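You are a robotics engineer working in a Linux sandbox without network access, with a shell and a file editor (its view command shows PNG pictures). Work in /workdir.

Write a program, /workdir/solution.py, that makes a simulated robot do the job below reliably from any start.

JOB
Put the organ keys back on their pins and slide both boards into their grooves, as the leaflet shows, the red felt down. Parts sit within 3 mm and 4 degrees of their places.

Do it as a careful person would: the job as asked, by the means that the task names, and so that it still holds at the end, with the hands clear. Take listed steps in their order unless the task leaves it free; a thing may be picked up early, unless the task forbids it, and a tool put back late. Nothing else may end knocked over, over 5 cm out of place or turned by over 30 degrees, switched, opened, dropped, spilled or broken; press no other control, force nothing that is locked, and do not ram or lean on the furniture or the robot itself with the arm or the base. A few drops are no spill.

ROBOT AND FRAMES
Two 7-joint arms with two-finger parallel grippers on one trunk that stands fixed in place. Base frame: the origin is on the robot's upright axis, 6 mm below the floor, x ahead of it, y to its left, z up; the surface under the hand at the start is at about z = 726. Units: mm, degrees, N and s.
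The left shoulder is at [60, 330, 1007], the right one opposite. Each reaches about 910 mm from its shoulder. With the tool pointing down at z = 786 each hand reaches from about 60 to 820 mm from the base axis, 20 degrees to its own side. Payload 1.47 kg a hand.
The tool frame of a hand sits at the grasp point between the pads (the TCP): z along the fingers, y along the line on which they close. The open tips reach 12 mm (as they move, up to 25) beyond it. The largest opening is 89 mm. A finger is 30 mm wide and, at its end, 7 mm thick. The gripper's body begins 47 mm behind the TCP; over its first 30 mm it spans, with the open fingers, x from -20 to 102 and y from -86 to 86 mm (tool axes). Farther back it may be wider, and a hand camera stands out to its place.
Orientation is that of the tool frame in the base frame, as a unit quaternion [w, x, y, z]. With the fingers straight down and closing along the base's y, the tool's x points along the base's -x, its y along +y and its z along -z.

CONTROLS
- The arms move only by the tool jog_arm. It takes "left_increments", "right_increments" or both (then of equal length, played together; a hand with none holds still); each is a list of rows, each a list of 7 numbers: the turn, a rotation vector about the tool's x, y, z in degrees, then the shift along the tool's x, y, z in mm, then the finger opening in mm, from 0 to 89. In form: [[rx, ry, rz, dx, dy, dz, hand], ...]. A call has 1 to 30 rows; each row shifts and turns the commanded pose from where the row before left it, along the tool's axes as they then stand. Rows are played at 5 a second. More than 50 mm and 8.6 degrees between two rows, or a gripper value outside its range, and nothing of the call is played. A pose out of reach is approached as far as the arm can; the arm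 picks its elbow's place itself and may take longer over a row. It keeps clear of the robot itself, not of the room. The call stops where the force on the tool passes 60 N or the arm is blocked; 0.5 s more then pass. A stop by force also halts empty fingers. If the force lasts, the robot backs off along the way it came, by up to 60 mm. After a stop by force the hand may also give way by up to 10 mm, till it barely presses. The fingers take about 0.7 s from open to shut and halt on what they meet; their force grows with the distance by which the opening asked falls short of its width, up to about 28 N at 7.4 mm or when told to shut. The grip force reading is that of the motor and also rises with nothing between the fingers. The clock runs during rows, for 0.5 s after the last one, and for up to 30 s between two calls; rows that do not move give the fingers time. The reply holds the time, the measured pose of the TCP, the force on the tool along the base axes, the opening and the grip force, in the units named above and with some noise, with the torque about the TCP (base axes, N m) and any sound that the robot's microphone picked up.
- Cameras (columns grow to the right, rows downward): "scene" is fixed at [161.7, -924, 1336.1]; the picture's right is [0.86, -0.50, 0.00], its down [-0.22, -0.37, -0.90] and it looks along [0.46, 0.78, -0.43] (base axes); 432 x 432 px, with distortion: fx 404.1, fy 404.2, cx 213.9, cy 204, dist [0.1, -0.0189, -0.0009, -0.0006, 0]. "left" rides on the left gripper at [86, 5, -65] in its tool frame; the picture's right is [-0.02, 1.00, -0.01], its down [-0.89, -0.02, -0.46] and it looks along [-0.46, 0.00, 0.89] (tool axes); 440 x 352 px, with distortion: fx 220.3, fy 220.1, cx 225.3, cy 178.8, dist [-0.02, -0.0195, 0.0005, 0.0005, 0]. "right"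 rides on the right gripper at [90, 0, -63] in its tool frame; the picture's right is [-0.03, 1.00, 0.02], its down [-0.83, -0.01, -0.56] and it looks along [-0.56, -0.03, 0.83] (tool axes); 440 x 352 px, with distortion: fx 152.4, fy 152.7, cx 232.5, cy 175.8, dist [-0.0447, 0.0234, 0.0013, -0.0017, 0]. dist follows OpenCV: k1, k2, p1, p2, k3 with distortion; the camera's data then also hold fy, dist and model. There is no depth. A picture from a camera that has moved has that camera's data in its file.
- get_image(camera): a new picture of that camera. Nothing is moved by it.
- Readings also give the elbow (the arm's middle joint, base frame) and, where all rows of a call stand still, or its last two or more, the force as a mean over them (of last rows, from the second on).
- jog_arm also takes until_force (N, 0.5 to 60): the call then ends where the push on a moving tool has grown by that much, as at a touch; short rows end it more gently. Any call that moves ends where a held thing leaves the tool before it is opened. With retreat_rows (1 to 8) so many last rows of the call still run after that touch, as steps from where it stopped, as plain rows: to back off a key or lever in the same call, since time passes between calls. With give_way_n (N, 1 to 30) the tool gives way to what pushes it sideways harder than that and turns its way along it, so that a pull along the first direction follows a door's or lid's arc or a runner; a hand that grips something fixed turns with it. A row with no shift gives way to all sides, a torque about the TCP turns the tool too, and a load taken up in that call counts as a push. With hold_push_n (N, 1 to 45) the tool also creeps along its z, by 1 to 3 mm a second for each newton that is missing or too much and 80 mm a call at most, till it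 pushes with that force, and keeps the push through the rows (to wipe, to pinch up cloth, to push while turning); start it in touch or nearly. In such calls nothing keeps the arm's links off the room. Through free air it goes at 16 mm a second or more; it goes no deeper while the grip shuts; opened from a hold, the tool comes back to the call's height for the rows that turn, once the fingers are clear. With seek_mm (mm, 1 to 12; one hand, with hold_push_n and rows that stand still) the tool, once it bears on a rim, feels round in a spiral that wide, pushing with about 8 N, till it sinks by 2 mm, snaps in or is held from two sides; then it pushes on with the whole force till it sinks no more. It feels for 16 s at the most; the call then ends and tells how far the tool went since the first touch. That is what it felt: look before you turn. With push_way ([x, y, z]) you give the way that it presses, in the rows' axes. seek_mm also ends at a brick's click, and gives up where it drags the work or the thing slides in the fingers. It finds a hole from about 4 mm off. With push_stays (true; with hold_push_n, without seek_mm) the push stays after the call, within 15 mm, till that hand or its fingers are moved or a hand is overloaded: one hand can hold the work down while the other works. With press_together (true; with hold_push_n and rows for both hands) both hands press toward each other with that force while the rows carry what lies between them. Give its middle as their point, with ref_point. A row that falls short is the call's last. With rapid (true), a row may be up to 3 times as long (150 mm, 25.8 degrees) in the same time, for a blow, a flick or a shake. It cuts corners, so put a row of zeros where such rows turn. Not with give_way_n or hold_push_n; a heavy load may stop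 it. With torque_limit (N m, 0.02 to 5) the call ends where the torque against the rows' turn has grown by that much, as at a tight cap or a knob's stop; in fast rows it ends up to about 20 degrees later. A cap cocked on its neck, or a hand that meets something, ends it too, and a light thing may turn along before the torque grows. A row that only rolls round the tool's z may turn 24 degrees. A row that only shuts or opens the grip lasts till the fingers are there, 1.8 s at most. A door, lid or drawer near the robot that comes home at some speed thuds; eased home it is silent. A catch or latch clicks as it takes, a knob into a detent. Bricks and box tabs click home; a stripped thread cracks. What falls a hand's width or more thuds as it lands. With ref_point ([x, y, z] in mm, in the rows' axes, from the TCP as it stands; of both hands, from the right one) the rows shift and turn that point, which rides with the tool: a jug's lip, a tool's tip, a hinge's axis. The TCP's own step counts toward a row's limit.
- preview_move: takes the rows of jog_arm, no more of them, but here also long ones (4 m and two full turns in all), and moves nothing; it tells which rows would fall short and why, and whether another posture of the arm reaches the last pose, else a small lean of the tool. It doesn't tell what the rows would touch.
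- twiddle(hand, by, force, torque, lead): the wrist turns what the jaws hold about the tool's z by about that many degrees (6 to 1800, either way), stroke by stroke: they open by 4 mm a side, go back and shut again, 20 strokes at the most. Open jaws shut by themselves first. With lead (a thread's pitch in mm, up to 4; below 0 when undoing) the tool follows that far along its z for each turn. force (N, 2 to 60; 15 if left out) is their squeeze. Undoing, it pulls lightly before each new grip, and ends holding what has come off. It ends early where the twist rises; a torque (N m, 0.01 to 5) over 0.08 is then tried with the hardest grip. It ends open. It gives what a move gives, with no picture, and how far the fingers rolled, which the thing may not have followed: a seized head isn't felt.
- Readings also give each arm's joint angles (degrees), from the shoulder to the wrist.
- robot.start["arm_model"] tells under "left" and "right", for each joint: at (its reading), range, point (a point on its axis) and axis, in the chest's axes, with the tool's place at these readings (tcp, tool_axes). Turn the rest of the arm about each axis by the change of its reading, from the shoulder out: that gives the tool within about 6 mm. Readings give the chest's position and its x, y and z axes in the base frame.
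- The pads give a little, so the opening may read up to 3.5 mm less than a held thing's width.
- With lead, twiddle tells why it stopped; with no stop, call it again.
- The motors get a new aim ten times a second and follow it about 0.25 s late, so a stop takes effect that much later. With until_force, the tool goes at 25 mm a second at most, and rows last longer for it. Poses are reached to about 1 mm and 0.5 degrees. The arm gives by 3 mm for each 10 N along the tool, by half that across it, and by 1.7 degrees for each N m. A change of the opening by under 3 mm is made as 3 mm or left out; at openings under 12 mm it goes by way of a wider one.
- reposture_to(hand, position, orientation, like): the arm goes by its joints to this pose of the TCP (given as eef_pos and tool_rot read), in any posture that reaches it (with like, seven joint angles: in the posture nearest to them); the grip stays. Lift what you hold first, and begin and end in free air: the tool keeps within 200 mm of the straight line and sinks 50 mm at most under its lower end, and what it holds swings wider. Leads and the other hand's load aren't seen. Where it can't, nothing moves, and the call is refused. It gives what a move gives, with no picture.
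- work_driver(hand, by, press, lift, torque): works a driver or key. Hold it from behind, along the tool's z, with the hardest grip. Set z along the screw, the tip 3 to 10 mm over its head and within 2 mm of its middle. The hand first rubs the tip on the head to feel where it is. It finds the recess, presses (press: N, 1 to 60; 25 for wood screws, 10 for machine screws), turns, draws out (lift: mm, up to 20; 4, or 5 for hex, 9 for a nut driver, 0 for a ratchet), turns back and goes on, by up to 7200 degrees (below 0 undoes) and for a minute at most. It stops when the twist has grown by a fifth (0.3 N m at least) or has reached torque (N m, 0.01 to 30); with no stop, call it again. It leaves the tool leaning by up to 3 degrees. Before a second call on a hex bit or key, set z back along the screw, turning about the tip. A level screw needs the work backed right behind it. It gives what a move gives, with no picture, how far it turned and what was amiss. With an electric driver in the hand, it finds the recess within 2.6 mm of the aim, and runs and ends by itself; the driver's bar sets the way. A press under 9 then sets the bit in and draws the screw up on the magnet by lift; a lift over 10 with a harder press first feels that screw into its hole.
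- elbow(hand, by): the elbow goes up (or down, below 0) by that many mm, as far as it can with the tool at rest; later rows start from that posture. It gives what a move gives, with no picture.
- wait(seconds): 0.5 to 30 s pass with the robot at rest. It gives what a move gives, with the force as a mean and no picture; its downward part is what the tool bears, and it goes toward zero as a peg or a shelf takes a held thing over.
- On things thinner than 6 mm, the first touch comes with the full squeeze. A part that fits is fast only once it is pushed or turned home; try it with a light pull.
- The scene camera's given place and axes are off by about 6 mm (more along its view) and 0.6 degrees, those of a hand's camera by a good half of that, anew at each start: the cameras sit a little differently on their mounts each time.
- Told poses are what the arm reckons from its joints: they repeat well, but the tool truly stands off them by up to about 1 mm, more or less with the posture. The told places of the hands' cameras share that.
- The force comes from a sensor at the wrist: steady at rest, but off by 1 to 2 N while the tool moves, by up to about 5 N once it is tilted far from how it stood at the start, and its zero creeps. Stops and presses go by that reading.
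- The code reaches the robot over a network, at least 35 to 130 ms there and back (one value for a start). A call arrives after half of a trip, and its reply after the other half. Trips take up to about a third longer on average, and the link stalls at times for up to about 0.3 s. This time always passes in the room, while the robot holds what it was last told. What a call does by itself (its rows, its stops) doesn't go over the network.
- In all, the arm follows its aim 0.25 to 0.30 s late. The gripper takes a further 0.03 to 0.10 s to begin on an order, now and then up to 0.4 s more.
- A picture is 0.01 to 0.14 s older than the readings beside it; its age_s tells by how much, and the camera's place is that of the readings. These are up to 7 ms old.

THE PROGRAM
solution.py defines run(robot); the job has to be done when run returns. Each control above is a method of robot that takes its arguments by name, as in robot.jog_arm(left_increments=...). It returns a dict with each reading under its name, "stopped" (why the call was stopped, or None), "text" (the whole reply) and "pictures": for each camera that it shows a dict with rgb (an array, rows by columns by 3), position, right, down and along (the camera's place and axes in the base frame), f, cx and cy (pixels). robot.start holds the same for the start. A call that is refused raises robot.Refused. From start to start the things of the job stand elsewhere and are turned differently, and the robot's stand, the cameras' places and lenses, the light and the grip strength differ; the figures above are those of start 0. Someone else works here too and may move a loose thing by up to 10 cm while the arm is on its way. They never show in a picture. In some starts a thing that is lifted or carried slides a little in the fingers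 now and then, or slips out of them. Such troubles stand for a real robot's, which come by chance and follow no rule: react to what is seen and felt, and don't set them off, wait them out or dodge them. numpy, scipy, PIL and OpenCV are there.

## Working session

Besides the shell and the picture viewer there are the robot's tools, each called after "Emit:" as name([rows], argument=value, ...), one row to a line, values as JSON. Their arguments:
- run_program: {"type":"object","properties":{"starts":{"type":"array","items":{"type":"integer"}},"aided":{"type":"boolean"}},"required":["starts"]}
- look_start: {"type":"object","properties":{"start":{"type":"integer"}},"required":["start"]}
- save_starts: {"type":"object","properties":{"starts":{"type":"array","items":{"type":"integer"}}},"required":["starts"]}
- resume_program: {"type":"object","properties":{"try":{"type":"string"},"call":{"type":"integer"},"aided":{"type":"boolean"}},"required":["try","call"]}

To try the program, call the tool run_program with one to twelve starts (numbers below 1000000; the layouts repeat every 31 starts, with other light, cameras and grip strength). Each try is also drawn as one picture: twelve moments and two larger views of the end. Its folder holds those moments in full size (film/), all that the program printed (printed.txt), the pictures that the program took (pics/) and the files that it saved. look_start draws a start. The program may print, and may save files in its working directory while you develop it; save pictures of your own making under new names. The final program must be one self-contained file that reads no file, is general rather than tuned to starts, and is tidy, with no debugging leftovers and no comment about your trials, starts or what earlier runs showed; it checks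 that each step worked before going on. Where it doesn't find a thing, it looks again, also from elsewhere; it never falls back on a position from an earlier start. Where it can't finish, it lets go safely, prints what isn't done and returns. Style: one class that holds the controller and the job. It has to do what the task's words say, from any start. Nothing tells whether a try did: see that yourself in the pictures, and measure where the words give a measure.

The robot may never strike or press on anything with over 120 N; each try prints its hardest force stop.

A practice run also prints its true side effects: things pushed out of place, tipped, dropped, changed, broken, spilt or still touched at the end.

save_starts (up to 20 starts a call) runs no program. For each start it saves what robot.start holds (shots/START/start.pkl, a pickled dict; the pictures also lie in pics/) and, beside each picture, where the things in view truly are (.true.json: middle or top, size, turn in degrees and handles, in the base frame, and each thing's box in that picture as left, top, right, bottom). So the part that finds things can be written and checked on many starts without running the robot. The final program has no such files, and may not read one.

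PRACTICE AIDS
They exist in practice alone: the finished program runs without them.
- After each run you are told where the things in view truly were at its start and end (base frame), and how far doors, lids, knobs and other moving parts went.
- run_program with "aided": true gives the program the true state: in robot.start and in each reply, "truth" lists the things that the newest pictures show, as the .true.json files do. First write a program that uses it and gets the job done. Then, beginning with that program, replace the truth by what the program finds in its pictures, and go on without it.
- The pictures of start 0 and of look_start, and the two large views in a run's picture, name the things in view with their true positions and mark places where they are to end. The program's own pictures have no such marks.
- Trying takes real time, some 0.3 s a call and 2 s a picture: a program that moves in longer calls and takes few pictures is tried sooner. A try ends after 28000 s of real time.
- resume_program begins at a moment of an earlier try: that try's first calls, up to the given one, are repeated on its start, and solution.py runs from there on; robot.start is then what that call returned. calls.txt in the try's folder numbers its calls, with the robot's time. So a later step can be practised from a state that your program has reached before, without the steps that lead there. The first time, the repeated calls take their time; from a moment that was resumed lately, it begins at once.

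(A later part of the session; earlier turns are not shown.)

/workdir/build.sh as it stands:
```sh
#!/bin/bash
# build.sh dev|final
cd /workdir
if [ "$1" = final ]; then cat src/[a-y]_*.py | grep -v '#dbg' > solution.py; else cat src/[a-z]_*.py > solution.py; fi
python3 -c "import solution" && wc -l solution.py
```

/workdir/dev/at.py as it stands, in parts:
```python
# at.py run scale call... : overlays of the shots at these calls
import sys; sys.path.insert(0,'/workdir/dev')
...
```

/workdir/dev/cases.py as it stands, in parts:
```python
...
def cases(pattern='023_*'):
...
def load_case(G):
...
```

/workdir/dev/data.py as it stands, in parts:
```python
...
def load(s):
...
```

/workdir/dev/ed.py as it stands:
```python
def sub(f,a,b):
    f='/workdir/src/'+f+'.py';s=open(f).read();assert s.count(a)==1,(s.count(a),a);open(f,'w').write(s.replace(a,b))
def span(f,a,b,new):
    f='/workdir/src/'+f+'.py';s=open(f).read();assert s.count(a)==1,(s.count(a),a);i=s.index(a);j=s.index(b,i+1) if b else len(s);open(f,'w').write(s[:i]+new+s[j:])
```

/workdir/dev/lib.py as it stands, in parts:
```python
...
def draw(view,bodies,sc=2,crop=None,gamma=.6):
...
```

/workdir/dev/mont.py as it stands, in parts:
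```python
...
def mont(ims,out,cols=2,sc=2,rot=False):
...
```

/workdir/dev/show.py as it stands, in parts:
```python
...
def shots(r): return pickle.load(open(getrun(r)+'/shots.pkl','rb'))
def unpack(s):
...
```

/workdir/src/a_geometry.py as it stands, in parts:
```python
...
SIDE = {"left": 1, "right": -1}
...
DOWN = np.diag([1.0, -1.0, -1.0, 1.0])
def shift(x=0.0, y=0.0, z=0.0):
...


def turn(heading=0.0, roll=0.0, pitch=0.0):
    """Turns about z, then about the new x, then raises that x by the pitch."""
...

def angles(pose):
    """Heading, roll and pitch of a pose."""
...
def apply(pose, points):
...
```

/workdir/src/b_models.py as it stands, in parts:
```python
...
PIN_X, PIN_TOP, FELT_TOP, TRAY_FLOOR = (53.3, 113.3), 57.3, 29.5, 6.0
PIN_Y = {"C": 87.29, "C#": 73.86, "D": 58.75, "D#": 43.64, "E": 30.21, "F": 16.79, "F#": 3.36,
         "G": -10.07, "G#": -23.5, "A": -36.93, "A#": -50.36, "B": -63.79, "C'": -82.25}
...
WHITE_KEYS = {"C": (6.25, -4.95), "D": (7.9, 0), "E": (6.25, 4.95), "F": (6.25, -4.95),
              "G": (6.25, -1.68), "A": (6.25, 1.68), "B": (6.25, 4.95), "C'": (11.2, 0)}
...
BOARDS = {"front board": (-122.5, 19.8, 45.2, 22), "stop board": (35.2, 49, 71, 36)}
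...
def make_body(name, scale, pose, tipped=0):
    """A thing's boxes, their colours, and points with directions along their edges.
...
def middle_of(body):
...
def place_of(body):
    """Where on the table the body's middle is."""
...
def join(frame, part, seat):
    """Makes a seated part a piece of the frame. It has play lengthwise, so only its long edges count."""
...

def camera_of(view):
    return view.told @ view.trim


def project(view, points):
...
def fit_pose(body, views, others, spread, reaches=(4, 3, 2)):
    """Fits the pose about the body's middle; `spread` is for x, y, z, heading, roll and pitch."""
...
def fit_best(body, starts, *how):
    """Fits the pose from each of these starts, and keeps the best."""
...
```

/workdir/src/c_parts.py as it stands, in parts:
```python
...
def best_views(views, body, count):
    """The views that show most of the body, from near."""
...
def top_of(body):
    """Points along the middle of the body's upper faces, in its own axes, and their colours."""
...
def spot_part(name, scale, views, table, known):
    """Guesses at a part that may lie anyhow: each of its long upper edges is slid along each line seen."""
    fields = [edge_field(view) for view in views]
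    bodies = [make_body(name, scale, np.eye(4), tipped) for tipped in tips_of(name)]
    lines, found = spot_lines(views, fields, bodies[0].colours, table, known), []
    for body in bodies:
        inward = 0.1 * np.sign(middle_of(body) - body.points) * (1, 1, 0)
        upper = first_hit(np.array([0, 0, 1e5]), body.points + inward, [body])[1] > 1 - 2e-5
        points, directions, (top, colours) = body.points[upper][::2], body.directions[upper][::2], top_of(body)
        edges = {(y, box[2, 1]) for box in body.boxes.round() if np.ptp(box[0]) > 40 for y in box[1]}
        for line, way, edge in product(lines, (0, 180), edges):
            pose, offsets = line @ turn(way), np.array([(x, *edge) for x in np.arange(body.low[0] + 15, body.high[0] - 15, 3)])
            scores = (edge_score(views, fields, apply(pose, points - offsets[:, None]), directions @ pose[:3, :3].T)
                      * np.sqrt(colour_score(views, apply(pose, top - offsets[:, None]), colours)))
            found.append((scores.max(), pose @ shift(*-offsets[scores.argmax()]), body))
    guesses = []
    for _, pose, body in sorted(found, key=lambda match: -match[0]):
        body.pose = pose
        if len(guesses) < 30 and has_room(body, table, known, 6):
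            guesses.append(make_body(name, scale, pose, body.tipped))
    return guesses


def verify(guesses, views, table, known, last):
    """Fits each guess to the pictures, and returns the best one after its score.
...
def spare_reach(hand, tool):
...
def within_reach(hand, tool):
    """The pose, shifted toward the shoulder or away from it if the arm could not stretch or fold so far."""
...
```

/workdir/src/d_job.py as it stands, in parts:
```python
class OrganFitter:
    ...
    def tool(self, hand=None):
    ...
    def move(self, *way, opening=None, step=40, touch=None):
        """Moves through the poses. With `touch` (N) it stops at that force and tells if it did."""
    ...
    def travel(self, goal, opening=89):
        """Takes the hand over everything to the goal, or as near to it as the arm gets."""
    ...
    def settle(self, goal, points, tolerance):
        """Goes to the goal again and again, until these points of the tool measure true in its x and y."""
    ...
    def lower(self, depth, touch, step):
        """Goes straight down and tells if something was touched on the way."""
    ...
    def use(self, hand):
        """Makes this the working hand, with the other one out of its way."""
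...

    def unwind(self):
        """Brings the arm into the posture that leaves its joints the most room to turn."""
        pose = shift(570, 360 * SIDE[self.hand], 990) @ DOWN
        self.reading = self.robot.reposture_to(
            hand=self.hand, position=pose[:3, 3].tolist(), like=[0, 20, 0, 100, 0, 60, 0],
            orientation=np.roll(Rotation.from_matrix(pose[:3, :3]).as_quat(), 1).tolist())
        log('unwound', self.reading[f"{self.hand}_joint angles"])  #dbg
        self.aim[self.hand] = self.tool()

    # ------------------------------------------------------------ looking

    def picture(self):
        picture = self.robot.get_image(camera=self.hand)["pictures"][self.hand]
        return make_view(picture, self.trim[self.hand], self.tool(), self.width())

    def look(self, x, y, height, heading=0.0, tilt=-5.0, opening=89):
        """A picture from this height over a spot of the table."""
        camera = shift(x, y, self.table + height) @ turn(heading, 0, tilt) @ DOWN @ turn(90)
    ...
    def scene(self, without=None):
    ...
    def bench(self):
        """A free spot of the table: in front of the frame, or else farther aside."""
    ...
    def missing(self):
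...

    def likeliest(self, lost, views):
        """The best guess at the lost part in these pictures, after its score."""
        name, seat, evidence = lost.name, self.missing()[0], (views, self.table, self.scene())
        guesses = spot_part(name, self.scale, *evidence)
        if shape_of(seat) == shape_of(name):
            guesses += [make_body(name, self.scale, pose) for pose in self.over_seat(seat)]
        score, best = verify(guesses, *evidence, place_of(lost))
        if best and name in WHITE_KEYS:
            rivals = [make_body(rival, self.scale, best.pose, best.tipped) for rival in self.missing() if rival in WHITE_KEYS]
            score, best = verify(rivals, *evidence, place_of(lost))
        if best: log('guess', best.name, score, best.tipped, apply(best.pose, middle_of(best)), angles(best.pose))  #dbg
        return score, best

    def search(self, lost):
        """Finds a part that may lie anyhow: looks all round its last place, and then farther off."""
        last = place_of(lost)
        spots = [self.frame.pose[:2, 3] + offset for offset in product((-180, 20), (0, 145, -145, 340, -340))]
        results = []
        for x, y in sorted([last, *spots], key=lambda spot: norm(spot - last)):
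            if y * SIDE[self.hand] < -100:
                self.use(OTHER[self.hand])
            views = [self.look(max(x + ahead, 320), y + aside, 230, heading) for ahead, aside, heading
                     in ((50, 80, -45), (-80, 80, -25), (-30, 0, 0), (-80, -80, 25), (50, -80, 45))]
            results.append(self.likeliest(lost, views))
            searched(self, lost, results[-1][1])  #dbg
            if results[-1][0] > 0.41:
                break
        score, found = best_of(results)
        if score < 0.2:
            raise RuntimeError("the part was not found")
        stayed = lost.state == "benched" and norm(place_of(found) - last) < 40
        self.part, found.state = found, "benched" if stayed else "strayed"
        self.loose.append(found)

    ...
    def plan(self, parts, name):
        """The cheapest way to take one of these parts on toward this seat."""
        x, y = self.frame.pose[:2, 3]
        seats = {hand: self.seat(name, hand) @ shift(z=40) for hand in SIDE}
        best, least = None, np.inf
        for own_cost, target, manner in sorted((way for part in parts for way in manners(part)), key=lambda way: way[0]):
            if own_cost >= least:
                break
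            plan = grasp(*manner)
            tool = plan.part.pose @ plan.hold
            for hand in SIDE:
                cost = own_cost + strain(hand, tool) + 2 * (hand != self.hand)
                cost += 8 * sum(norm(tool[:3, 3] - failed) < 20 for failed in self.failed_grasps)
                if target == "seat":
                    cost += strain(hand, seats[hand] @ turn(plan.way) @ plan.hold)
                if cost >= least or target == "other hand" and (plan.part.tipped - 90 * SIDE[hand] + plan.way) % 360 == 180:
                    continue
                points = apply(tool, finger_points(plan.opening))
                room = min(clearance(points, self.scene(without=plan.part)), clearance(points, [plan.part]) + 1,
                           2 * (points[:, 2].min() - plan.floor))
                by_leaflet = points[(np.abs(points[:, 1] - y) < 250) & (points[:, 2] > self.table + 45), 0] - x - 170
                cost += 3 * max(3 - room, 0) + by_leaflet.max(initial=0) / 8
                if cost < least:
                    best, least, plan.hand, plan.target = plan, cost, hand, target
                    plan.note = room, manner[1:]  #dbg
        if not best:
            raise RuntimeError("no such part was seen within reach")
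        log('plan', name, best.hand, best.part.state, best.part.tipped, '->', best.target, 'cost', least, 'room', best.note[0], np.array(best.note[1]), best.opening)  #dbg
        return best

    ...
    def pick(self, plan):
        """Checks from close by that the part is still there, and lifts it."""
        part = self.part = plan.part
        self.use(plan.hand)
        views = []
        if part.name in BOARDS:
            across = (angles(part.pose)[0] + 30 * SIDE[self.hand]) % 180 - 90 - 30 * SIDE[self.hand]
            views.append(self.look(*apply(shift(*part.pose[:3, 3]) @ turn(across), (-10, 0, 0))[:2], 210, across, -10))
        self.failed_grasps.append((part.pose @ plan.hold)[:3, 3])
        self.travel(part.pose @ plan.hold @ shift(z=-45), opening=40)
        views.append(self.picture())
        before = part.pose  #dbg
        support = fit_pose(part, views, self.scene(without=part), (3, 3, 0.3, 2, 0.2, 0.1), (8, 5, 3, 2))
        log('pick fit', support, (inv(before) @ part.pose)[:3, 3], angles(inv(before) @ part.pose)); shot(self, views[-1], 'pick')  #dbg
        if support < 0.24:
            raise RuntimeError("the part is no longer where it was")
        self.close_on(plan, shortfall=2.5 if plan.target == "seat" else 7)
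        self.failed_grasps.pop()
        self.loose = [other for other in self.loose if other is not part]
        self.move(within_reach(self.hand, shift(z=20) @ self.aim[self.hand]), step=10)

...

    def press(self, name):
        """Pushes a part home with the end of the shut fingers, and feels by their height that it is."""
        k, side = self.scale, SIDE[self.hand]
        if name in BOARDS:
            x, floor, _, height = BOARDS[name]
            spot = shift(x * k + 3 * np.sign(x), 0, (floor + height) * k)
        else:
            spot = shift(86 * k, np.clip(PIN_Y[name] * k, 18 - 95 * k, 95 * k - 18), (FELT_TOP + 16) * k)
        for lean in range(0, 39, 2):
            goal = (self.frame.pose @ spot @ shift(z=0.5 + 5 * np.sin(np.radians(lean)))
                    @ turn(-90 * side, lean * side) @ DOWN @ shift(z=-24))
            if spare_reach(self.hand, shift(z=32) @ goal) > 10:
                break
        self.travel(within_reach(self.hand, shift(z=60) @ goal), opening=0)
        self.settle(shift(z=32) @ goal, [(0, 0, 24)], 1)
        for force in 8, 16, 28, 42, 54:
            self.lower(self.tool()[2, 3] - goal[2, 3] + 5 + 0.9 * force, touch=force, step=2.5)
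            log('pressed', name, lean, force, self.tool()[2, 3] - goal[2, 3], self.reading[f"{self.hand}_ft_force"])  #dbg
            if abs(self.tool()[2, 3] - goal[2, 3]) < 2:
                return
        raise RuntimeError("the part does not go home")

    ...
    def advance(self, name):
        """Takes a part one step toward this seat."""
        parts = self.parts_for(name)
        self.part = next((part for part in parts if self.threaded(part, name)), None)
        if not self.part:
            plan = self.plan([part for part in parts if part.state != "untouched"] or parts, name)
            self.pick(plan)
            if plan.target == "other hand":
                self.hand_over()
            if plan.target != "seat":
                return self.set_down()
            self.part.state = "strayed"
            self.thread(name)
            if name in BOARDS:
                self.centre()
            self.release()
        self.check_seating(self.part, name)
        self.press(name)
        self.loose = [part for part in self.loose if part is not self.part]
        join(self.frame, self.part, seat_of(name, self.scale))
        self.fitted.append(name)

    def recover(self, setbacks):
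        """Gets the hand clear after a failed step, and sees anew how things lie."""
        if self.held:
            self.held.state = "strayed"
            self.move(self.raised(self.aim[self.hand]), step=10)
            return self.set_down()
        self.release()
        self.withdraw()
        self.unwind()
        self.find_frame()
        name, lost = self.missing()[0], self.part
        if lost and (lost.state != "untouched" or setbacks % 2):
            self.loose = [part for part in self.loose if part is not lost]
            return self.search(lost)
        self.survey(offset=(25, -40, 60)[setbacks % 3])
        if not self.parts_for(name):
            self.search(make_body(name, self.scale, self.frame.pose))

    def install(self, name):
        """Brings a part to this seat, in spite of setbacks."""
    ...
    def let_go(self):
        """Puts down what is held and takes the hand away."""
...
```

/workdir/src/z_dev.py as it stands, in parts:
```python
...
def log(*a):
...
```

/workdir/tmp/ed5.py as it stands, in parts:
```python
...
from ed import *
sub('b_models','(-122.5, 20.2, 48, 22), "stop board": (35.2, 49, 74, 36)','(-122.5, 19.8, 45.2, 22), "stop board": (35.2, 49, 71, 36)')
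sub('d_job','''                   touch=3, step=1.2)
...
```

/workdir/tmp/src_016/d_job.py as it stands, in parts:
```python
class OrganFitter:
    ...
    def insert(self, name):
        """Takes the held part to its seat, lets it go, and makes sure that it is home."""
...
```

View /workdir/tmp/a.png

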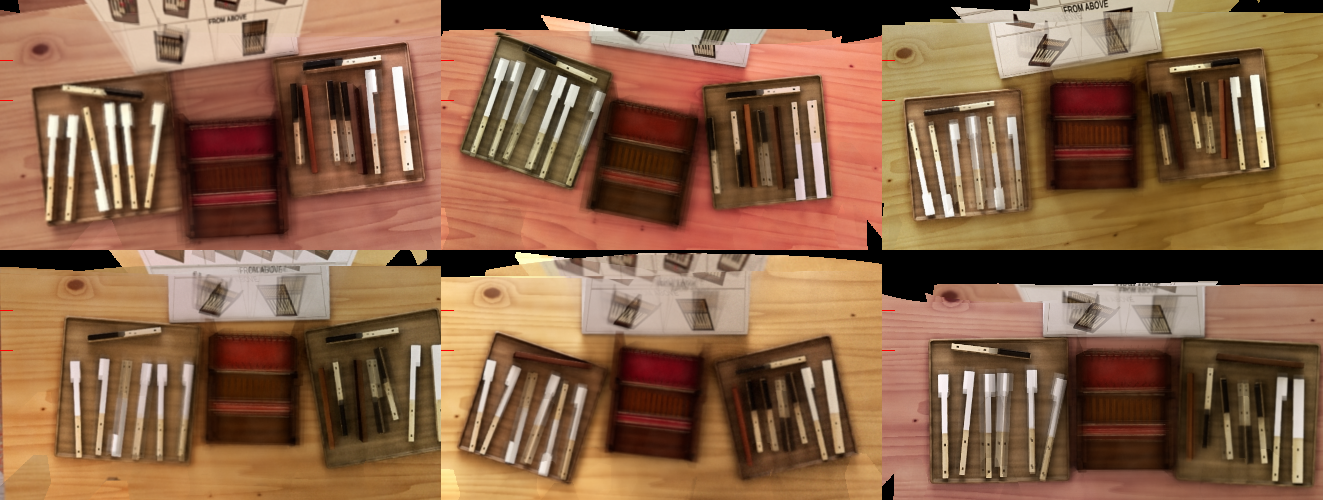

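```bash
cd /workdir && python3 - <<'E'
import glob,re
for d in sorted(glob.glob('runs/02[3478]_*')):
    L=open(d+'/log.txt',errors='ignore').read().split('\n')
    for i,l in enumerate(L):
        m=re.search(r'plan (.*) cost (\S+) room (\S+) \[(.*)\]',l)
        if m and '028_start44' not in d and (float(m[3])<1.2 or abs(float(m[4].split()[-1]))>20):
            nxt=[x for x in L[i+1:] if re.search(' (set down|insert|TROUBLE|DROPPED) ',x)][:1]
            print(d[5:].replace('start',''),l.split()[0],m[1].replace(' -> bench','').replace('untouched','u').replace('strayed','s'),m[2],m[3],m[4].replace('.','',0),'=>',' '.join(nxt[0].split()[1:])[:45] if 'set down' not in nxt[0] else 'ok')
E
grep -a -h "set down" runs/02[3478]_*/log.txt | awk '$4>3' | tr '\n' ';'; grep -a -c "found no way" runs/02[3478]_*/log.txt | grep -v ':0'
```

```text
023_10 284 A# right u 0 21.79 2.12 16.06 12. 0. 0. -30.  => ok
023_11 83 C# right s 90 30.07 -1.25 27.87 7. 0. 0. 12.  => TROUBLE C# the fingers did not close on the p
023_11 109 C# right s 0 32.23 -2.46 12.87 12. 0. 0. 12.  => TROUBLE C# the part slipped out of the finger
023_11 136 C# right s 0 37.64 -3.25 12.87 7. 0. 0. 12.  => ok
023_11 410 G# left u 0 28.55 1.95 -32.13 12. 180. 0. -38.  => ok
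023_12 470 F right s 90 41.15 -5.75 -15.29 7. 0. 0. 0.  => TROUBLE F the fingers met something beside th
023_12 494 F right s 270 38.24 -5.68 -15.29 7. 0. 0. 0.  => TROUBLE F the fingers met something beside th
023_12 517 F right s 90 39.36 -2.84 14.71 7. 0. 0. -22.  => TROUBLE F the fingers met something beside th
023_12 540 F right s 90 35.79 -5.46 -15.29 12. 0. 0. 0.  => TROUBLE F the fingers met something beside th
023_12 563 F right s 270 39.71 -5.55 -0.29 9.5 0. 0. 0.  => TROUBLE F the fingers met something beside th
023_12 586 F right s 90 38.95 -2.04 44.71 7. 0. 0. -22.  => TROUBLE F the fingers did not close on the pa
023_12 611 F right s 270 45.99 -5.57 -45.29 9.5 0. 0. 22.  => TROUBLE F the part is no longer where it was
023_13 235 A# right u 0 29.08 1.38 24.58 12. 0. -12. 30.  => DROPPED at row 16
023_14 175 G# right s 270 26.58 0.21 46.15 7. 180. 0. -12.  => ok
023_9 355 G# right u 0 19.38 2.09 24.29 12. 0. 0. 22.  => TROUBLE G# the arm fell short of its aim
023_9 388 G# left u 0 18.53 2.09 9.29 12. 180. 0. -22.  => DROPPED at row 15
023_9 617 A# right u 0 19.41 2.09 24.29 12. 0. 0. 22.  => TROUBLE A# the arm fell short of its aim
023_9 650 A# right u 0 25.95 3.41 54.29 7. 0. 0. 22.  => ok
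024_18 251 A# right u 0 19.68 2.09 8.86 12. 0. 0. 22.  => ok
024_20 178 A# right u 0 21.25 2.05 12.04 12. 0. 0. -30.  => ok
024_33 197 A# right u 0 35.39 2.0 15.63 12. 0. 0. 38.  => ok
024_35 733 stop board left u 0 29.45 3.31 50.34 12. 0. 0. -46.  => ok
024_36 213 A# right u 0 24.49 1.37 40.09 9.5 0. 0. 22.  => TROUBLE A# the fingers met something beside t
024_36 255 A# right u 0 31.34 2.11 10.09 12. 0. 0. 22.  => ok
024_37 216 A# left u 0 22.25 2.09 14.51 12. 0. 0. 30.  => ok
027_11 361 A# left u 0 30.6 1.95 -32.18 12. 180. 0. -38.  => TROUBLE A# the part slipped out of the finger
027_12 926 stop board right s 0 39.83 -4.86 -93.82 12. 0. 0. 0.  => TROUBLE stop board the fingers met something 
027_12 972 stop board right s 0 43.47 -8.07 -3.82 12. 0. 0. 0.  => TROUBLE stop board the fingers met something 
027_14 968 front board left s 90 23.44 -1.14 7.98 9.5 180. 0. 0.  => TROUBLE front board the fingers met something
027_14 1157 front board left s 90 23.98 -0.65 37.98 9.5 180. 0. 0.  => TROUBLE front board the fingers met something
027_14 1342 front board left s 90 23.93 0.03 67.98 9.5 180. 0. 0.  => TROUBLE front board the fingers met something
027_17 62 C# right u 0 -> seat 11.65 0.29 -9. 21.25 0. 0. 0.  => insert C# at [0.07 -0.1 3.97] [0.14 -0.06 -1.
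027_17 1293 stop board left u 0 22.21 3.16 -4.39 12. 0. 0. -38.  => DROPPED at row 20
027_19 335 A# right u 0 19.44 2.95 17.08 12. 180. 12. 22.  => DROPPED at row 26
027_19 364 A# right s 270 32.4 1.18 107.08 7. 0. 0. -12.  => ok
027_8 308 G# left u 0 18.0 2.17 13.73 12. 0. 0. 22.  => ok
027_8 343 A# right u 0 18.0 2.17 13.73 12. 0. 0. 22.  => ok
027_9 212 G# right u 0 19.42 2.09 24.24 12. 0. 0. 22.  => ok
027_9 251 A# left u 0 20.54 2.09 9.24 12. 180. 0. -22.  => ok
028_36 381 A# right u 0 24.46 2.69 40.12 7. 0. -12. 22.  => ok
028_39 149 G# right u 0 18.0 2.17 13.73 12. 0. 0. 22.  => ok
028_39 185 A# left u 0 20.0 2.17 13.73 12. 0. 0. 22.  => ok
028_40 173 G# right u 0 19.45 2.09 24.26 12. 0. 0. 22.  => ok
028_40 210 A# left u 0 20.54 2.09 9.26 12. 180. 0. -22.  => ok
028_41 354 A# right u 0 23.82 2.12 15.9 12. 0. 0. -30.  => ok
028_42 365 G# right s 90 22.32 3.41 12.89 7. 0. 0. 22.  => TROUBLE G# the part is no longer where it was
028_42 502 G# right s 90 25.45 3.43 42.89 7. 0. 0. 22.  => TROUBLE G# the part is no longer where it was
028_42 728 A# left u 0 30.69 1.95 -32.11 12. 180. 0. -38.  => ok
186 set down 3.13;102 set down 3.24;387 set down 6.23;569 set down 3.53;413 set down 6.07;137 set down 3.25;458 set down 4.34;613 set down 3.71;655 set down 4.22;377 set down 4.1;231 set down 4.35;276 set down 5.64;749 set down 12.93;348 set down 4.24;452 set down 3.11;489 set down 5.06;468 set down 3.3;645 set down 9.15;1082 set down 3.38;96 set down 5.57;198 set down 3.88;1022 set down 3.98;173 set down 12.24;390 set down 4.68;317 set down 3.61;runs/027_start17/log.txt:2
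runs/028_start45/log.txt:1
```

```bash
cd /workdir && cat > tmp/t.py <<'E'
import sys; sys.path.insert(0,'/workdir/dev')
from cases import *
A={c:G for r,c,G in cases('028_start42')}
C=load_case(A[251]);print(C.truth,C.table,C.k)
g=make_body(C.name,C.k,*C.found)
ims=[]
for v in C.V:
    im=draw(v,[g],3);p=project(v,apply(g.pose,middle_of(g)))*3;im=cv2.getRectSubPix(im,(440,260),tuple(map(float,p)));ims.append(im)
s=[s for s in shots('028_start42') if s['call']==369][-1];v,B=unpack(s);ims.append(cv2.resize(draw(v,B,2),(440,352))[:260])
mont(ims,'/workdir/tmp/a.png',3,1)
E
python3 tmp/t.py
```

```text
{'name': 'black organ key', 'centre': [802.0, -253.0, 739.0], 'size': [12.0, 187.0, 29.0], 'yaw': -174.0, 'tilt': 48, 'foot_top_z': [725.0, 753.0]} 719.25 0.9905073721912434
```

View /workdir/tmp/a.png

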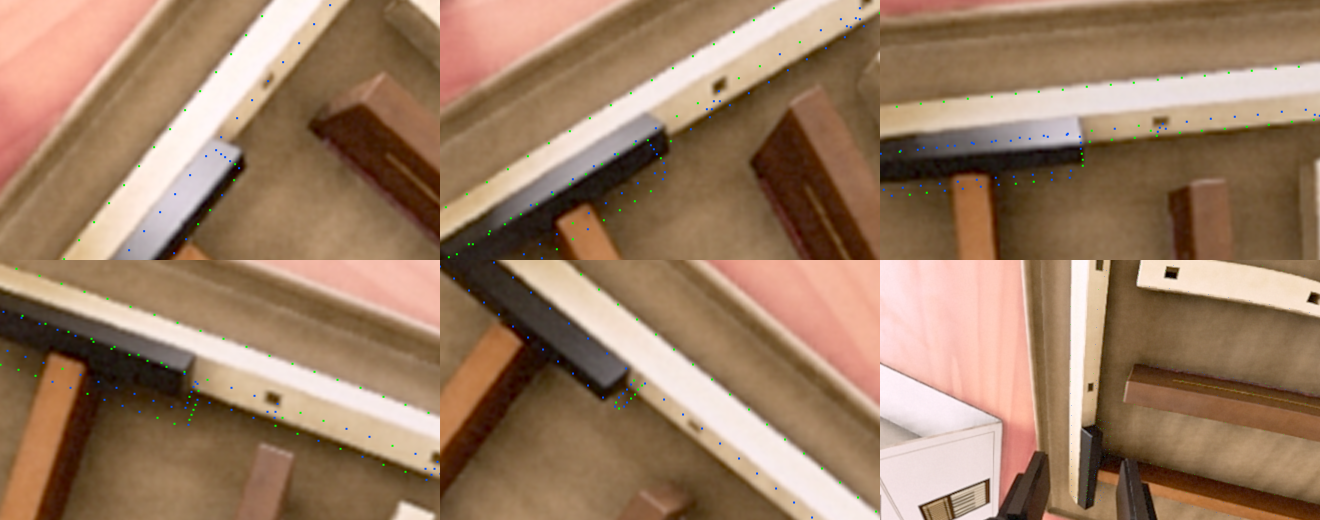

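```bash
cd /workdir && cp -r src tmp/src_028 && python3 - <<'E'
import sys; sys.path.insert(0,'dev')
from ed import *
sub('c_parts','''table, known), []
    for body in bodies:''','''table, known), []
    lines += [line @ turn(roll=lean) for line in lines[:12] for lean in (-32, 32)]
    for body in bodies:''')
span('d_job','    def unwind(','    # ------------------------------------------------------------ looking','''    def unwind(self):
        """Brings the arm into the posture that leaves its joints the most room to turn, if it finds a way."""
        for x, y, z in (570, 360, 990), (520, 480, 1040), (620, 400, 1040), (450, 520, 1100):
            with suppress(self.robot.Refused):
                self.reading = self.robot.reposture_to(hand=self.hand, position=[x, y * SIDE[self.hand], z],
                                                       orientation=[0, 1, 0, 0], like=[0, 20, 0, 100, 0, 60, 0])
                self.aim[self.hand] = self.tool()
                log('unwound', x, self.reading[f"{self.hand}_joint angles"])  #dbg
                return
        log('NO WAY')  #dbg

''')
sub('d_job','''                by_leaflet = points[(np.abs(points[:, 1] - y) < 250) & (points[:, 2] > self.table + 45), 0] - x - 170
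                cost += 3 * max(3 - room, 0) + by_leaflet.max(initial=0) / 8
                if cost < least:
                    best, least, plan.hand, plan.target = plan, cost, hand, target
''','''                # The leaflet stands upright behind the frame.
                by_leaflet = points[(np.abs(points[:, 1] - y) < 250) & (points[:, 2] > self.table + 45), 0]
                by_leaflet -= max(x + 170, place_of(plan.part)[0] + 15)
                cost += 3 * max(3 - room, 0) + by_leaflet.max(initial=0) / 8
                if cost < least:
                    best, least, plan.hand, plan.target, plan.room = plan, cost, hand, target, room
''')
span('d_job','    def press(','        for force in 8, 16','''    def point_at(self, spot):
        """Holds the shut fingers over a spot, leaning them if it is far. Returns the pose at which they would touch it."""
        side = SIDE[self.hand]
        for lean in range(0, 51, 2):
            goal = spot @ shift(z=0.5 + 5 * np.sin(np.radians(lean))) @ turn(-90 * side, lean * side) @ DOWN @ shift(z=-24)
            if spare_reach(self.hand, shift(z=32) @ goal) > 10:
                break
        self.travel(within_reach(self.hand, shift(z=60) @ goal), opening=0)
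        self.settle(shift(z=32) @ goal, [(0, 0, 24)], 1)
        return goal

    def drag(self, part, hand):
        """Slides a part that the fingers can't get round toward the bench, by pressing on its top."""
        self.use(hand)
        self.part, part.state, self.failed_grasps = part, "strayed", []
        top = apply(part.pose, top_of(part)[0])
        self.point_at(shift(*top[norm(top[:, :2] - place_of(part), axis=1).argmin()]))
        if not self.lower(42, touch=3, step=2):
            raise RuntimeError("the part is no longer where it was")
        way = self.bench()[:2, 3] - place_of(part)
        self.lower(2.5, touch=8, step=1)
        self.move(shift(*40 * way / norm(way)) @ self.aim[self.hand], touch=12, step=3)
        self.search(part)

    def press(self, name):
        """Pushes a part home with the end of the shut fingers, and feels by their height that it is."""
        k = self.scale
        if name in BOARDS:
            x, floor, _, height = BOARDS[name]
            spot = shift(x * k + 3 * np.sign(x), 0, (floor + height) * k)
        else:
            spot = shift(86 * k, np.clip(PIN_Y[name] * k, 18 - 95 * k, 95 * k - 18), (FELT_TOP + 16) * k)
        goal = self.point_at(self.frame.pose @ spot)
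''')
sub('d_job','''        last = place_of(lost)
''','''        self.loose, last = self.scene(without=lost)[1:], place_of(lost)
''')
sub('d_job','''            self.loose = [part for part in self.loose if part is not lost]
            return self.search(lost)''','''            return self.search(lost)''')
sub('d_job','''            self.pick(plan)
            if plan.target == "other hand":''','''            if plan.room < min(2 * len(self.failed_grasps) - (1 if plan.part.state == "strayed" else 4), 1.5):
                return self.drag(plan.part, plan.hand)
            self.pick(plan)
            if plan.target == "other hand":''')
E
cat > tmp/t.py <<'E'
import sys,time; sys.path.insert(0,'/workdir/dev')
from cases import *
A={c:G for r,c,G in cases('028_start42')}
for c in 251,388,525,398:
    C=load_case(A[c]);t=time.time()
    s,g=verify(spot_part(C.name,C.k,C.V,C.table,C.K),C.V,C.table,C.K,np.zeros(2));print(c,s,g.tipped,apply(g.pose,middle_of(g)),angles(g.pose),time.time()-t)
E
python3 tmp/t.py; cat dev/resume.py; grep -a -n "shot" runs/028_start44/log.txt | awk '{print $1,$4}' | sed 's/.*://' | awk '$1>230 && $1<275' | tr '\n' ';'
```

```text
251 0.5112740788047186 90 [ 801.43 -252.76  737.44] [-84.03 -41.57   0.05] 11.801518678665161
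388 0.516326167887392 90 [ 801.46 -252.77  737.58] [-84.17 -41.51   0.21] 11.742613792419434
525 0.49798007235149605 90 [ 801.53 -252.66  737.84] [-84.29 -41.76   0.38] 11.897403717041016
398 0.3353462797270694 90 [ 646.35 -399.75  728.75] [ 5.38 -5.41 -1.04] 10.786885976791382
# resume.py run call [exp.py] : dev build that restores the job's state from the shots of an earlier try
import sys, os, base64; sys.path.insert(0,'/workdir/dev')
from show import *
S=[s for s in shots(sys.argv[1]) if s['call']<=int(sys.argv[2])]
s=S[-1]
st=dict(scale=s['scale'],table=s['table'],hand=s['hand'],nfit=s['nfit'] if int(os.path.basename(getrun(sys.argv[1]))[:3])!=16 else 0,fitted=s.get('fitted',LEAFLET_ORDER[:s['nfit']]),held=s['held'],tool=s['tool'],bodies=s['bodies'],extra=s.get('extra',[(0,'untouched')]*20),
        trim={x['hand']:x['view']['trim'] for x in S},mount={x['hand']:inv(x['tool'])@x['view']['told'] for x in S})
os.system('./build.sh dev')
with open('solution.py','a') as f:
    f.write(f"\nimport base64\n_S['state']=pickle.loads(base64.b64decode({base64.b64encode(pickle.dumps(st))!r}))\n")
    if len(sys.argv)>3: f.write(open(sys.argv[3]).read())
print(os.path.basename(getrun(sys.argv[1])), 'state from call', s['call'], s['tag'])
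235 look;235 after;242 pick;254 look;256 look;258 look;260 look;262 look;264 look;266 look;268 pick;
```

```bash
cd /workdir && cat > tmp/e3.py <<'E'
def exp(job):
    job.install(job.missing()[0]); job.let_go()
E
python3 dev/resume.py 028_start44 268 tmp/e3.py
```

```text
1397 solution.py
028_start44 state from call 268 pick
```

Emit:
resume_program(try="028_start44", call=268, aided=true)

```text
start 44: the program ran to its end; ended at 926 s after 149 calls; force stops 0; side effects: octave gs is still touched; picture: runs/029_start44/film.png
truly, at the start (base frame, mm): key frame middle [687.0, -31.0, 758.0], turned -84.0 degrees; white organ key middle [628.0, 358.0, 734.0], turned 85.0 degrees; black organ key middle [735.0, -193.0, 740.0], turned 93.0 degrees; white organ key middle [656.0, 251.0, 734.0], turned 94.0 degrees; black organ key middle [739.0, -313.0, 740.0], turned 97.0 degrees; white organ key middle [739.0, -390.0, 734.0], turned 95.0 degrees; white organ key middle [657.0, 160.0, 734.0], turned 82.0 degrees; black organ key middle [741.0, -279.0, 740.0], turned 96.0 degrees; white organ key middle [628.0, 403.0, 734.0], turned 86.0 degrees; black organ key middle [881.0, -305.0, 740.0], turned -173.0 degrees; white organ key middle [655.0, 212.0, 734.0], turned 95.0 degrees; black organ key middle [809.0, 275.0, 740.0], turned -7.0 degrees; white organ key middle [649.0, 300.0, 734.0], turned -79.0 degrees; white organ key middle [746.0, -454.0, 734.0], turned 96.0 degrees; low front board middle [721.0, -225.0, 737.0], turned 6.0 degrees; felted stop board middle [719.0, -351.0, 744.0], turned -174.0 degrees
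truly, at the end (base frame, mm): key frame middle [602.0, -33.0, 758.0], turned -87.0 degrees; white organ key middle [628.0, 358.0, 734.0], turned 85.0 degrees; black organ key middle [638.0, -55.0, 766.0], turned -88.0 degrees; white organ key middle [656.0, 251.0, 734.0], turned 94.0 degrees; black organ key middle [634.0, 15.0, 766.0], turned -87.0 degrees; white organ key middle [713.0, -390.0, 734.0], turned 100.0 degrees; white organ key middle [657.0, 160.0, 734.0], turned 82.0 degrees; black organ key middle [637.0, -28.0, 766.0], turned -87.0 degrees; white organ key middle [628.0, 403.0, 734.0], turned 86.0 degrees; black organ key middle [640.0, -84.0, 765.0], turned -87.0 degrees; white organ key middle [655.0, 212.0, 734.0], turned 95.0 degrees; black organ key middle [633.0, 46.0, 766.0], turned -87.0 degrees; white organ key middle [649.0, 300.0, 734.0], turned -79.0 degrees; white organ key middle [746.0, -454.0, 734.0], turned 96.0 degrees; low front board middle [673.0, -226.0, 737.0], turned 11.0 degrees; felted stop board middle [721.0, -351.0, 744.0], turned -174.0 degrees
EXC
```

```bash
cd /workdir && ls -d runs/029*; grep -a -E "guess|plan|pick fit|TROUBLE|grip|set down|pressed|Trace" runs/029*/log.txt | cut -c1-150; W=140 ./m $(basename runs/029*) 0 12
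```

```text
runs/029_start44
0 plan A# right strayed 270 -> bench cost 58.17 room -7.73 [39.56 7. 0. 0. 30. ] 25.46
18 guess F# 0.6 270 [835. -288.6 730.91] [100.33 0.62 -0.24]
18 plan A# right strayed 270 -> bench cost 37.53 room -1.19 [39.56 7. 0. 0. -22. ] 24.41
34 guess F# 0.8 270 [818.12 -264.86 730.74] [-69.8 -0.65 0.04]
34 plan A# right strayed 270 -> bench cost 21.5 room 3.63 [-50.44 7. 180. 0. -12. ] 36.76
36 pick fit 0.62 [0.46 -0.07 0.03] [-0.16 0. 0.01]
39 TROUBLE A# the fingers met something beside the part
58 guess F# 0.78 270 [818.43 -264.81 730.61] [-70.15 -0.57 0. ]
58 plan A# right strayed 270 -> bench cost 23.19 room 3.63 [24.56 7. 0. 0. 12. ] 36.76
60 pick fit 0.67 [-0.17 -0.29 -0.02] [-0.02 -0.01 -0.01]
64 grip 31.2 30.29 [24.67 15.14 23.6 -0. 0. -0.14]
70 set down 1.15
81 guess F# 0.82 270 [354.45 -29.29 724.57] [74.64 -0.66 -0.28]
81 plan A# right benched 270 -> other hand cost 4.23 room 3.5 [-42. 9.5 0. 0. 0. ] 35.29
83 pick fit 0.68 [0.05 -0.03 -0. ] [-0.13 0. 0. ]
87 grip 30.4 30.29 [-41.95 15.14 21.37 -0. 0. 0.11]
95 grip 12.8 13.06 [102.04 -0. 30.73 -0. 0. 0.28]
103 set down -0.76
114 guess F# 0.68 0 [366.86 -35.09 732.86] [-74.8 -0.53 0.5 ]
114 plan A# left benched 0 -> seat cost 1.53 room 3.5 [-9. 21.08 0. 0. 0. ] 18.06
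120 pick fit 0.53 [-1.19 -0.34 -0.02] [0.04 0.01 0. ]
124 grip 12.8 13.06 [-8.63 -0. 33.87 -0. 0. 0.23]
147 Traceback (most recent call last): File "solution.py", line 1394, in run try: exp(job) if 'exp' in globals() else job.run() ~~~^^^^^ File "solutio
0 plan A# right strayed 270 -> bench cost 58.17 room -7.73 [39.56 7. 0. 0. 30. ] 25.46
1 mv r [843 -315 853 -80 31 0] err [0 0 0 0 0 0 ] w 40 F[0 0 0]
3 mv r [867 -307 821 90 -26 0 ] err [0 0 0 0 0 0] w 0 F[0 0 0]
4 mv r [867 -307 793 90 -26 0 ] err [0 0 0 0 0 0 ] w 0 F[0 0 0]
5 mv r [867 -307 751 90 -26 0] err [0 0 9 0 0 0] w 0 F[0 0 0] TOUCH
6 mv r [868 -307 759 90 -26 0] err [0 0 2 0 0 0] w 0 F[-1 0 2]
7 mv r [832 -288 760 90 -26 0] err [0 -1 1 0 0 0] w 0 F[0 0 2]
8 mv r [832 -289 853 90 -26 0] err [0 0 -1 0 0 0] w 0 F[0 0 0]
9 mv r [828 -195 853 -41 1 25 ] err [0 0 0 0 0 0 ] w 88 F[0 0 0]
11 mv r [757 -197 853 -21 1 25 ] err [0 0 0 0 0 0] w 88 F[0 0 0]
```

```bash
cd /workdir && grep -a Trace runs/029*/log.txt | tail -c 700; grep -a -E "insert|seating" runs/029*/log.txt; W=140 ./m 029_start44 36 39;  W=140 ./m 029_start44 140 147 | tail -5; python3 dev/at.py 029_start44 1.5 36 60
```

```text
147 Traceback (most recent call last): File "solution.py", line 1394, in run try: exp(job) if 'exp' in globals() else job.run() ~~~^^^^^ File "solution.py", line 1402, in exp job.install(job.missing()[0]); job.let_go() ~~~~~~~~~~~^^^^^^^^^^^^^^^^^^ File "solution.py", line 1292, in install self.advance(name) ~~~~~~~~~~~~^^^^^^ File "solution.py", line 1262, in advance self.press(name) ~~~~~~~~~~^^^^^^ File "solution.py", line 1236, in press log('pressed', name, lean, force, self.tool()[2, 3] - goal[2, 3], self.reading[f"{self.hand}_ft_force"]) #dbg ^^^^ NameError: name 'lean' is not defined. Did you mean: 'len'?
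140 insert A# at [0.14 -0.2 14.49] [0.15 -0.07 -1.57]
144 seating A# 0.97 [-2.31 0.34]
36 pick fit 0.62 [0.46 -0.07 0.03] [-0.16 0. 0.01]
37 mv r [779 -189 785 110 -11 0] err [0 0 0 0 0 0] w 36 F[0 0 0]
38 mv r [779 -189 785 110 -11 0] err [0 0 0 0 0 0] w 36 F[0 0 0]
39 mv r [784 -187 754 109 -11 0] err [-3 -1 22 0 0 0] w 36 F[0 0 0] TOUCH
39 TROUBLE A# the fingers met something beside the part

145 mv l [689 -81 851 -86 11 0] err [0 0 0 0 0 0] w 0 F[-1 0 0]
146 mv l [689 -81 823 -86 11 0] err [0 0 0 0 0 0] w 0 F[0 0 0]
147 mv l [688 -81 778 -86 11 0] err [0 0 11 0 0 0] w 0 F[-1 0 1] TOUCH
147 END clock 926.2 real 878.39 cpu 82.63

36 [601.72 -33.83 718.76] [[602.0, -33.0, 758.0]]
60 [601.69 -33.97 718.76] [[602.0, -33.0, 758.0]]
```

View /workdir/tmp/a.png

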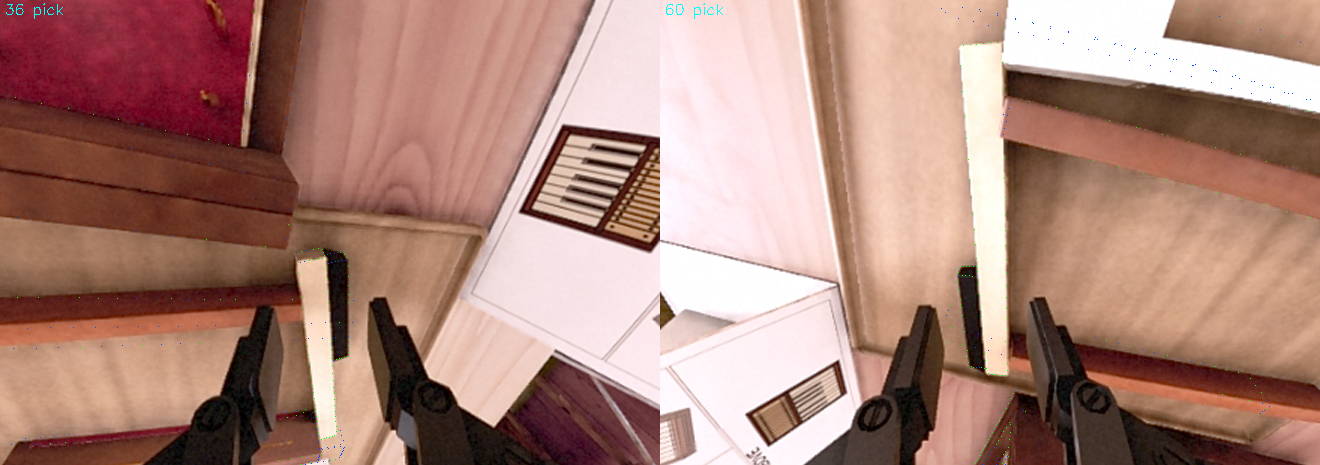

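```bash
cd /workdir && python3 - <<'E'
import sys; sys.path.insert(0,'dev')
from ed import *
sub('d_job',"log('pressed', name, lean, force,","log('pressed', name, 0, force,")
E
cat > tmp/t.py <<'E'
import sys,os; os.environ['OMP_NUM_THREADS']='1';os.environ['OPENBLAS_NUM_THREADS']='1'; sys.path.insert(0,'/workdir/dev')
from cases import *
cv2.setNumThreads(1)
from multiprocessing import Pool
A={(r,c):G for p in ('029_*','028_*') for r,c,G in cases(p)}
A.update({k:G for k,G in pickle.load(open('tmp/c27.pkl','rb')).items() if k[0] not in('027_14',)})
def one(key):
    C=load_case(A[key]);cam=np.mean([camera_of(v)[:2,3] for v in C.V],0);out=[]
    for b in C.K[1:]:
        if norm(place_of(b)-cam)<170 and C.all:
            kind=b.name if b.name in BOARDS else 'white organ key' if b.name in WHITE_KEYS else 'black organ key'
            T=[t['centre'][:2] for t in C.all if kind in t['name']]
            if not T: continue
            p=b.pose;e0=min(norm(place_of(b)-t) for t in T);R=[]
            for x in range(-48,49,12):
                b.pose=p@shift(x);s=fit_pose(b,best_views(C.V,b,3),[o for o in C.K if o is not b],(3,3,.3,2,.2,.1),(8,5,3,2))
                R.append((s,x,min(norm(place_of(b)-t) for t in T)))
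            b.pose=p;out.append((key,b.name,e0,R))
    return out
keys=[k for k in A if A[k][-1]['lost'][3]!='benched']
with Pool(2) as p: O=sum(p.map(one,keys),[])
print(len(O))
for key,n,e0,R in O:
    s,x,e=max(R)
    if e0>4 or e>4: print(key,n,'e0 %.0f'%e0,'zero %.2f e%.0f'%(R[4][0],R[4][2]),'best %.2f x%d e%.0f'%(s,x,e))
E
timeout 570 python3 tmp/t.py
```

```text
113
('029_start44', 18) E e0 15 zero 0.51 e16 best 0.69 x24 e0
('029_start44', 18) front board e0 8 zero 0.55 e15 best 0.68 x-12 e1
('029_start44', 34) E e0 26 zero 0.42 e18 best 0.68 x36 e1
('029_start44', 34) front board e0 47 zero 0.19 e47 best 0.72 x-48 e0
('029_start44', 58) E e0 26 zero 0.48 e19 best 0.71 x24 e1
('029_start44', 58) front board e0 48 zero 0.19 e49 best 0.69 x-48 e1
('028_start44', 417) front board e0 7 zero 0.68 e0 best 0.68 x0 e0
('028_start44', 417) stop board e0 7 zero 0.44 e1 best 0.44 x12 e1
```

```bash
cd /workdir && python3 - <<'E'
import sys; sys.path.insert(0,'dev')
from ed import *
sub('d_job','''            results.append(self.likeliest(lost, views))
''','''            self.follow_parts(views, (x, y))
            results.append(self.likeliest(lost, views))
''')
sub('d_job','''    def likeliest(''','''    def follow_parts(self, views, spot):
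        """Measures the loose parts near this spot anew, since they may have been pushed along."""
        for part in self.loose:
            if norm(place_of(part) - spot) < 170:
                fit_best(part, [part.pose @ shift(along) for along in range(-48, 49, 12)], best_views(views, part, 3),
                         self.scene(without=part), *NUDGED)

    def likeliest(''')
sub('d_job','self.scene(without=part), (3, 3, 0.3, 2, 0.2, 0.1), (8, 5, 3, 2))','self.scene(without=part), *NUDGED)')
sub('b_models','''def camera_of(view):''','''# Spread and reaches for fitting a part that may have slid a little where it lies.
NUDGED = (3, 3, 0.3, 2, 0.2, 0.1), (8, 5, 3, 2)


def camera_of(view):''')
E
python3 dev/resume.py 027_start14 976 tmp/e3.py
```

```text
1409 solution.py
027_start14 state from call 976 pick
```

Emit:
resume_program(try="027_start14", call=976, aided=true)

```text
start 14: the program ran to its end; ended at 2369 s after 113 calls; force stops 0; side effects: none; picture: runs/030_start14/film.png
truly, at the start (base frame, mm): key frame middle [614.0, -94.0, 761.0], turned -90.0 degrees; white organ key middle [618.0, 288.0, 741.0], turned 80.0 degrees; black organ key middle [759.0, -402.0, 746.0], turned 169.0 degrees; white organ key middle [600.0, 197.0, 741.0], turned 85.0 degrees; black organ key middle [776.0, 191.0, 746.0], turned -9.0 degrees; white organ key middle [596.0, -472.0, 741.0], turned 91.0 degrees; white organ key middle [597.0, 92.0, 741.0], turned 86.0 degrees; black organ key middle [633.0, -334.0, 746.0], turned 88.0 degrees; white organ key middle [605.0, 362.0, 741.0], turned 86.0 degrees; black organ key middle [611.0, -381.0, 746.0], turned 103.0 degrees; white organ key middle [595.0, 147.0, 741.0], turned 85.0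 degrees; black organ key middle [630.0, -428.0, 746.0], turned 91.0 degrees; white organ key middle [618.0, 239.0, 741.0], turned -101.0 degrees; white organ key middle [613.0, -513.0, 741.0], turned 92.0 degrees; low front board middle [615.0, -253.0, 743.0], turned -1.0 degrees; felted stop board middle [647.0, -300.0, 749.0], turned -9.0 degrees
truly, at the end (base frame, mm): key frame middle [614.0, -93.0, 761.0], turned -90.0 degrees; white organ key middle [621.0, -83.0, 763.0], turned -90.0 degrees; black organ key middle [646.0, -24.0, 768.0], turned -90.0 degrees; white organ key middle [621.0, -39.0, 763.0], turned -90.0 degrees; black organ key middle [645.0, -140.0, 768.0], turned -91.0 degrees; white organ key middle [621.0, -148.0, 763.0], turned -90.0 degrees; white organ key middle [621.0, -16.0, 763.0], turned -90.0 degrees; black organ key middle [646.0, -53.0, 768.0], turned -89.0 degrees; white organ key middle [620.0, -104.0, 763.0], turned -90.0 degrees; black organ key middle [646.0, -90.0, 768.0], turned -90.0 degrees; white organ key middle [621.0, -126.0, 763.0], turned -90.0 degrees; black organ key middle [646.0, -115.0, 768.0], turned -90.0 degrees; white organ key middle [621.0, -61.0, 763.0], turned -90.0 degrees; white organ key middle [621.0, -171.0, 763.0], turned -90.0 degrees; low front board middle [500.0, -93.0, 755.0], turned -90.0 degrees; felted stop board middle [647.0, -300.0, 749.0], turned -9.0 degrees
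```

```bash
cd /workdir && grep -a -E "guess|plan|pick fit|TROUBLE|grip|set down|pressed|Trace" runs/030*/log.txt | cut -c1-150
```

```text
0 plan front board left strayed 90 -> bench cost 23.9 room -1.29 [7.98 9.5 180. 0. 0. ] 25.61
18 guess front board 0.61 90 [421.92 -98.63 731.54] [85.92 1.72 -0.13]
18 plan front board right strayed 90 -> bench cost 10.97 room 3.26 [-7.02 9.5 0. 0. 0. ] 25.61
23 pick fit 0.49 [0.57 -0.77 -0.08] [0.2 0. -0. ]
28 grip 20.8 20.61 [-7.3 -10.3 21.88 -0. 0. -0.1 ]
33 set down -0.69
44 guess front board 0.59 90 [389.44 -95.8 731.66] [-105.08 -1.17 -0.3 ]
44 plan front board right benched 90 -> other hand cost 5.3 room 3.45 [-72. 9.5 180. 0. 0. ] 25.61
49 pick fit 0.49 [-0.19 0.77 -0.12] [0.36 -0. 0.02]
54 grip 20.8 20.61 [-72.09 -10.3 20.41 180. 0. -0.45]
63 grip 11.2 11.24 [-71.85 -0. 34.23 0. 0. -0.17]
71 set down 0.26
82 guess front board 0.7 0 [380.39 -93.95 736.13] [-74.96 -1.4 0.34]
82 plan front board left benched 0 -> seat cost 0.9 room 3.5 [0. 7.5 0. 0. 0. ] 16.24
86 pick fit 0.59 [0.08 0.12 0.05] [0.02 -0. -0.02]
90 grip 11.2 11.24 [-0.08 -0. 37.94 -0. 0. -0.2 ]
109 pressed front board 0 8 -0.08 [0.0, -0.5, 1.0]
```

```bash
cd /workdir && ls runs/028_start44/pics | head -4; ls runs/028_start44/film | head -2; python3 - <<'E'
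import cv2,glob,numpy as np
ims=[]
for r in (38,39,40,41,42,44):
    f=sorted(glob.glob(f'runs/028_start{r}/film/*.png'))[0];im=cv2.imread(f);print(im.shape,end='')
    ims.append(cv2.resize(im,(440,330)))
cv2.imwrite('tmp/a.png',np.vstack([np.hstack(ims[:3]),np.hstack(ims[3:])]))
E
ls tmp | grep -i leaf; ls runs | head -12 | tr '\n' ' '
```

```text
000_left.json
000_left.png
000_right.json
000_right.png
00_0s.png
01_26s.png
002_start1 003_start0 005_start0 006_start0 007_start0 008_start1 008_start11 008_start12 008_start17 008_start19 008_start2 008_start3 
```

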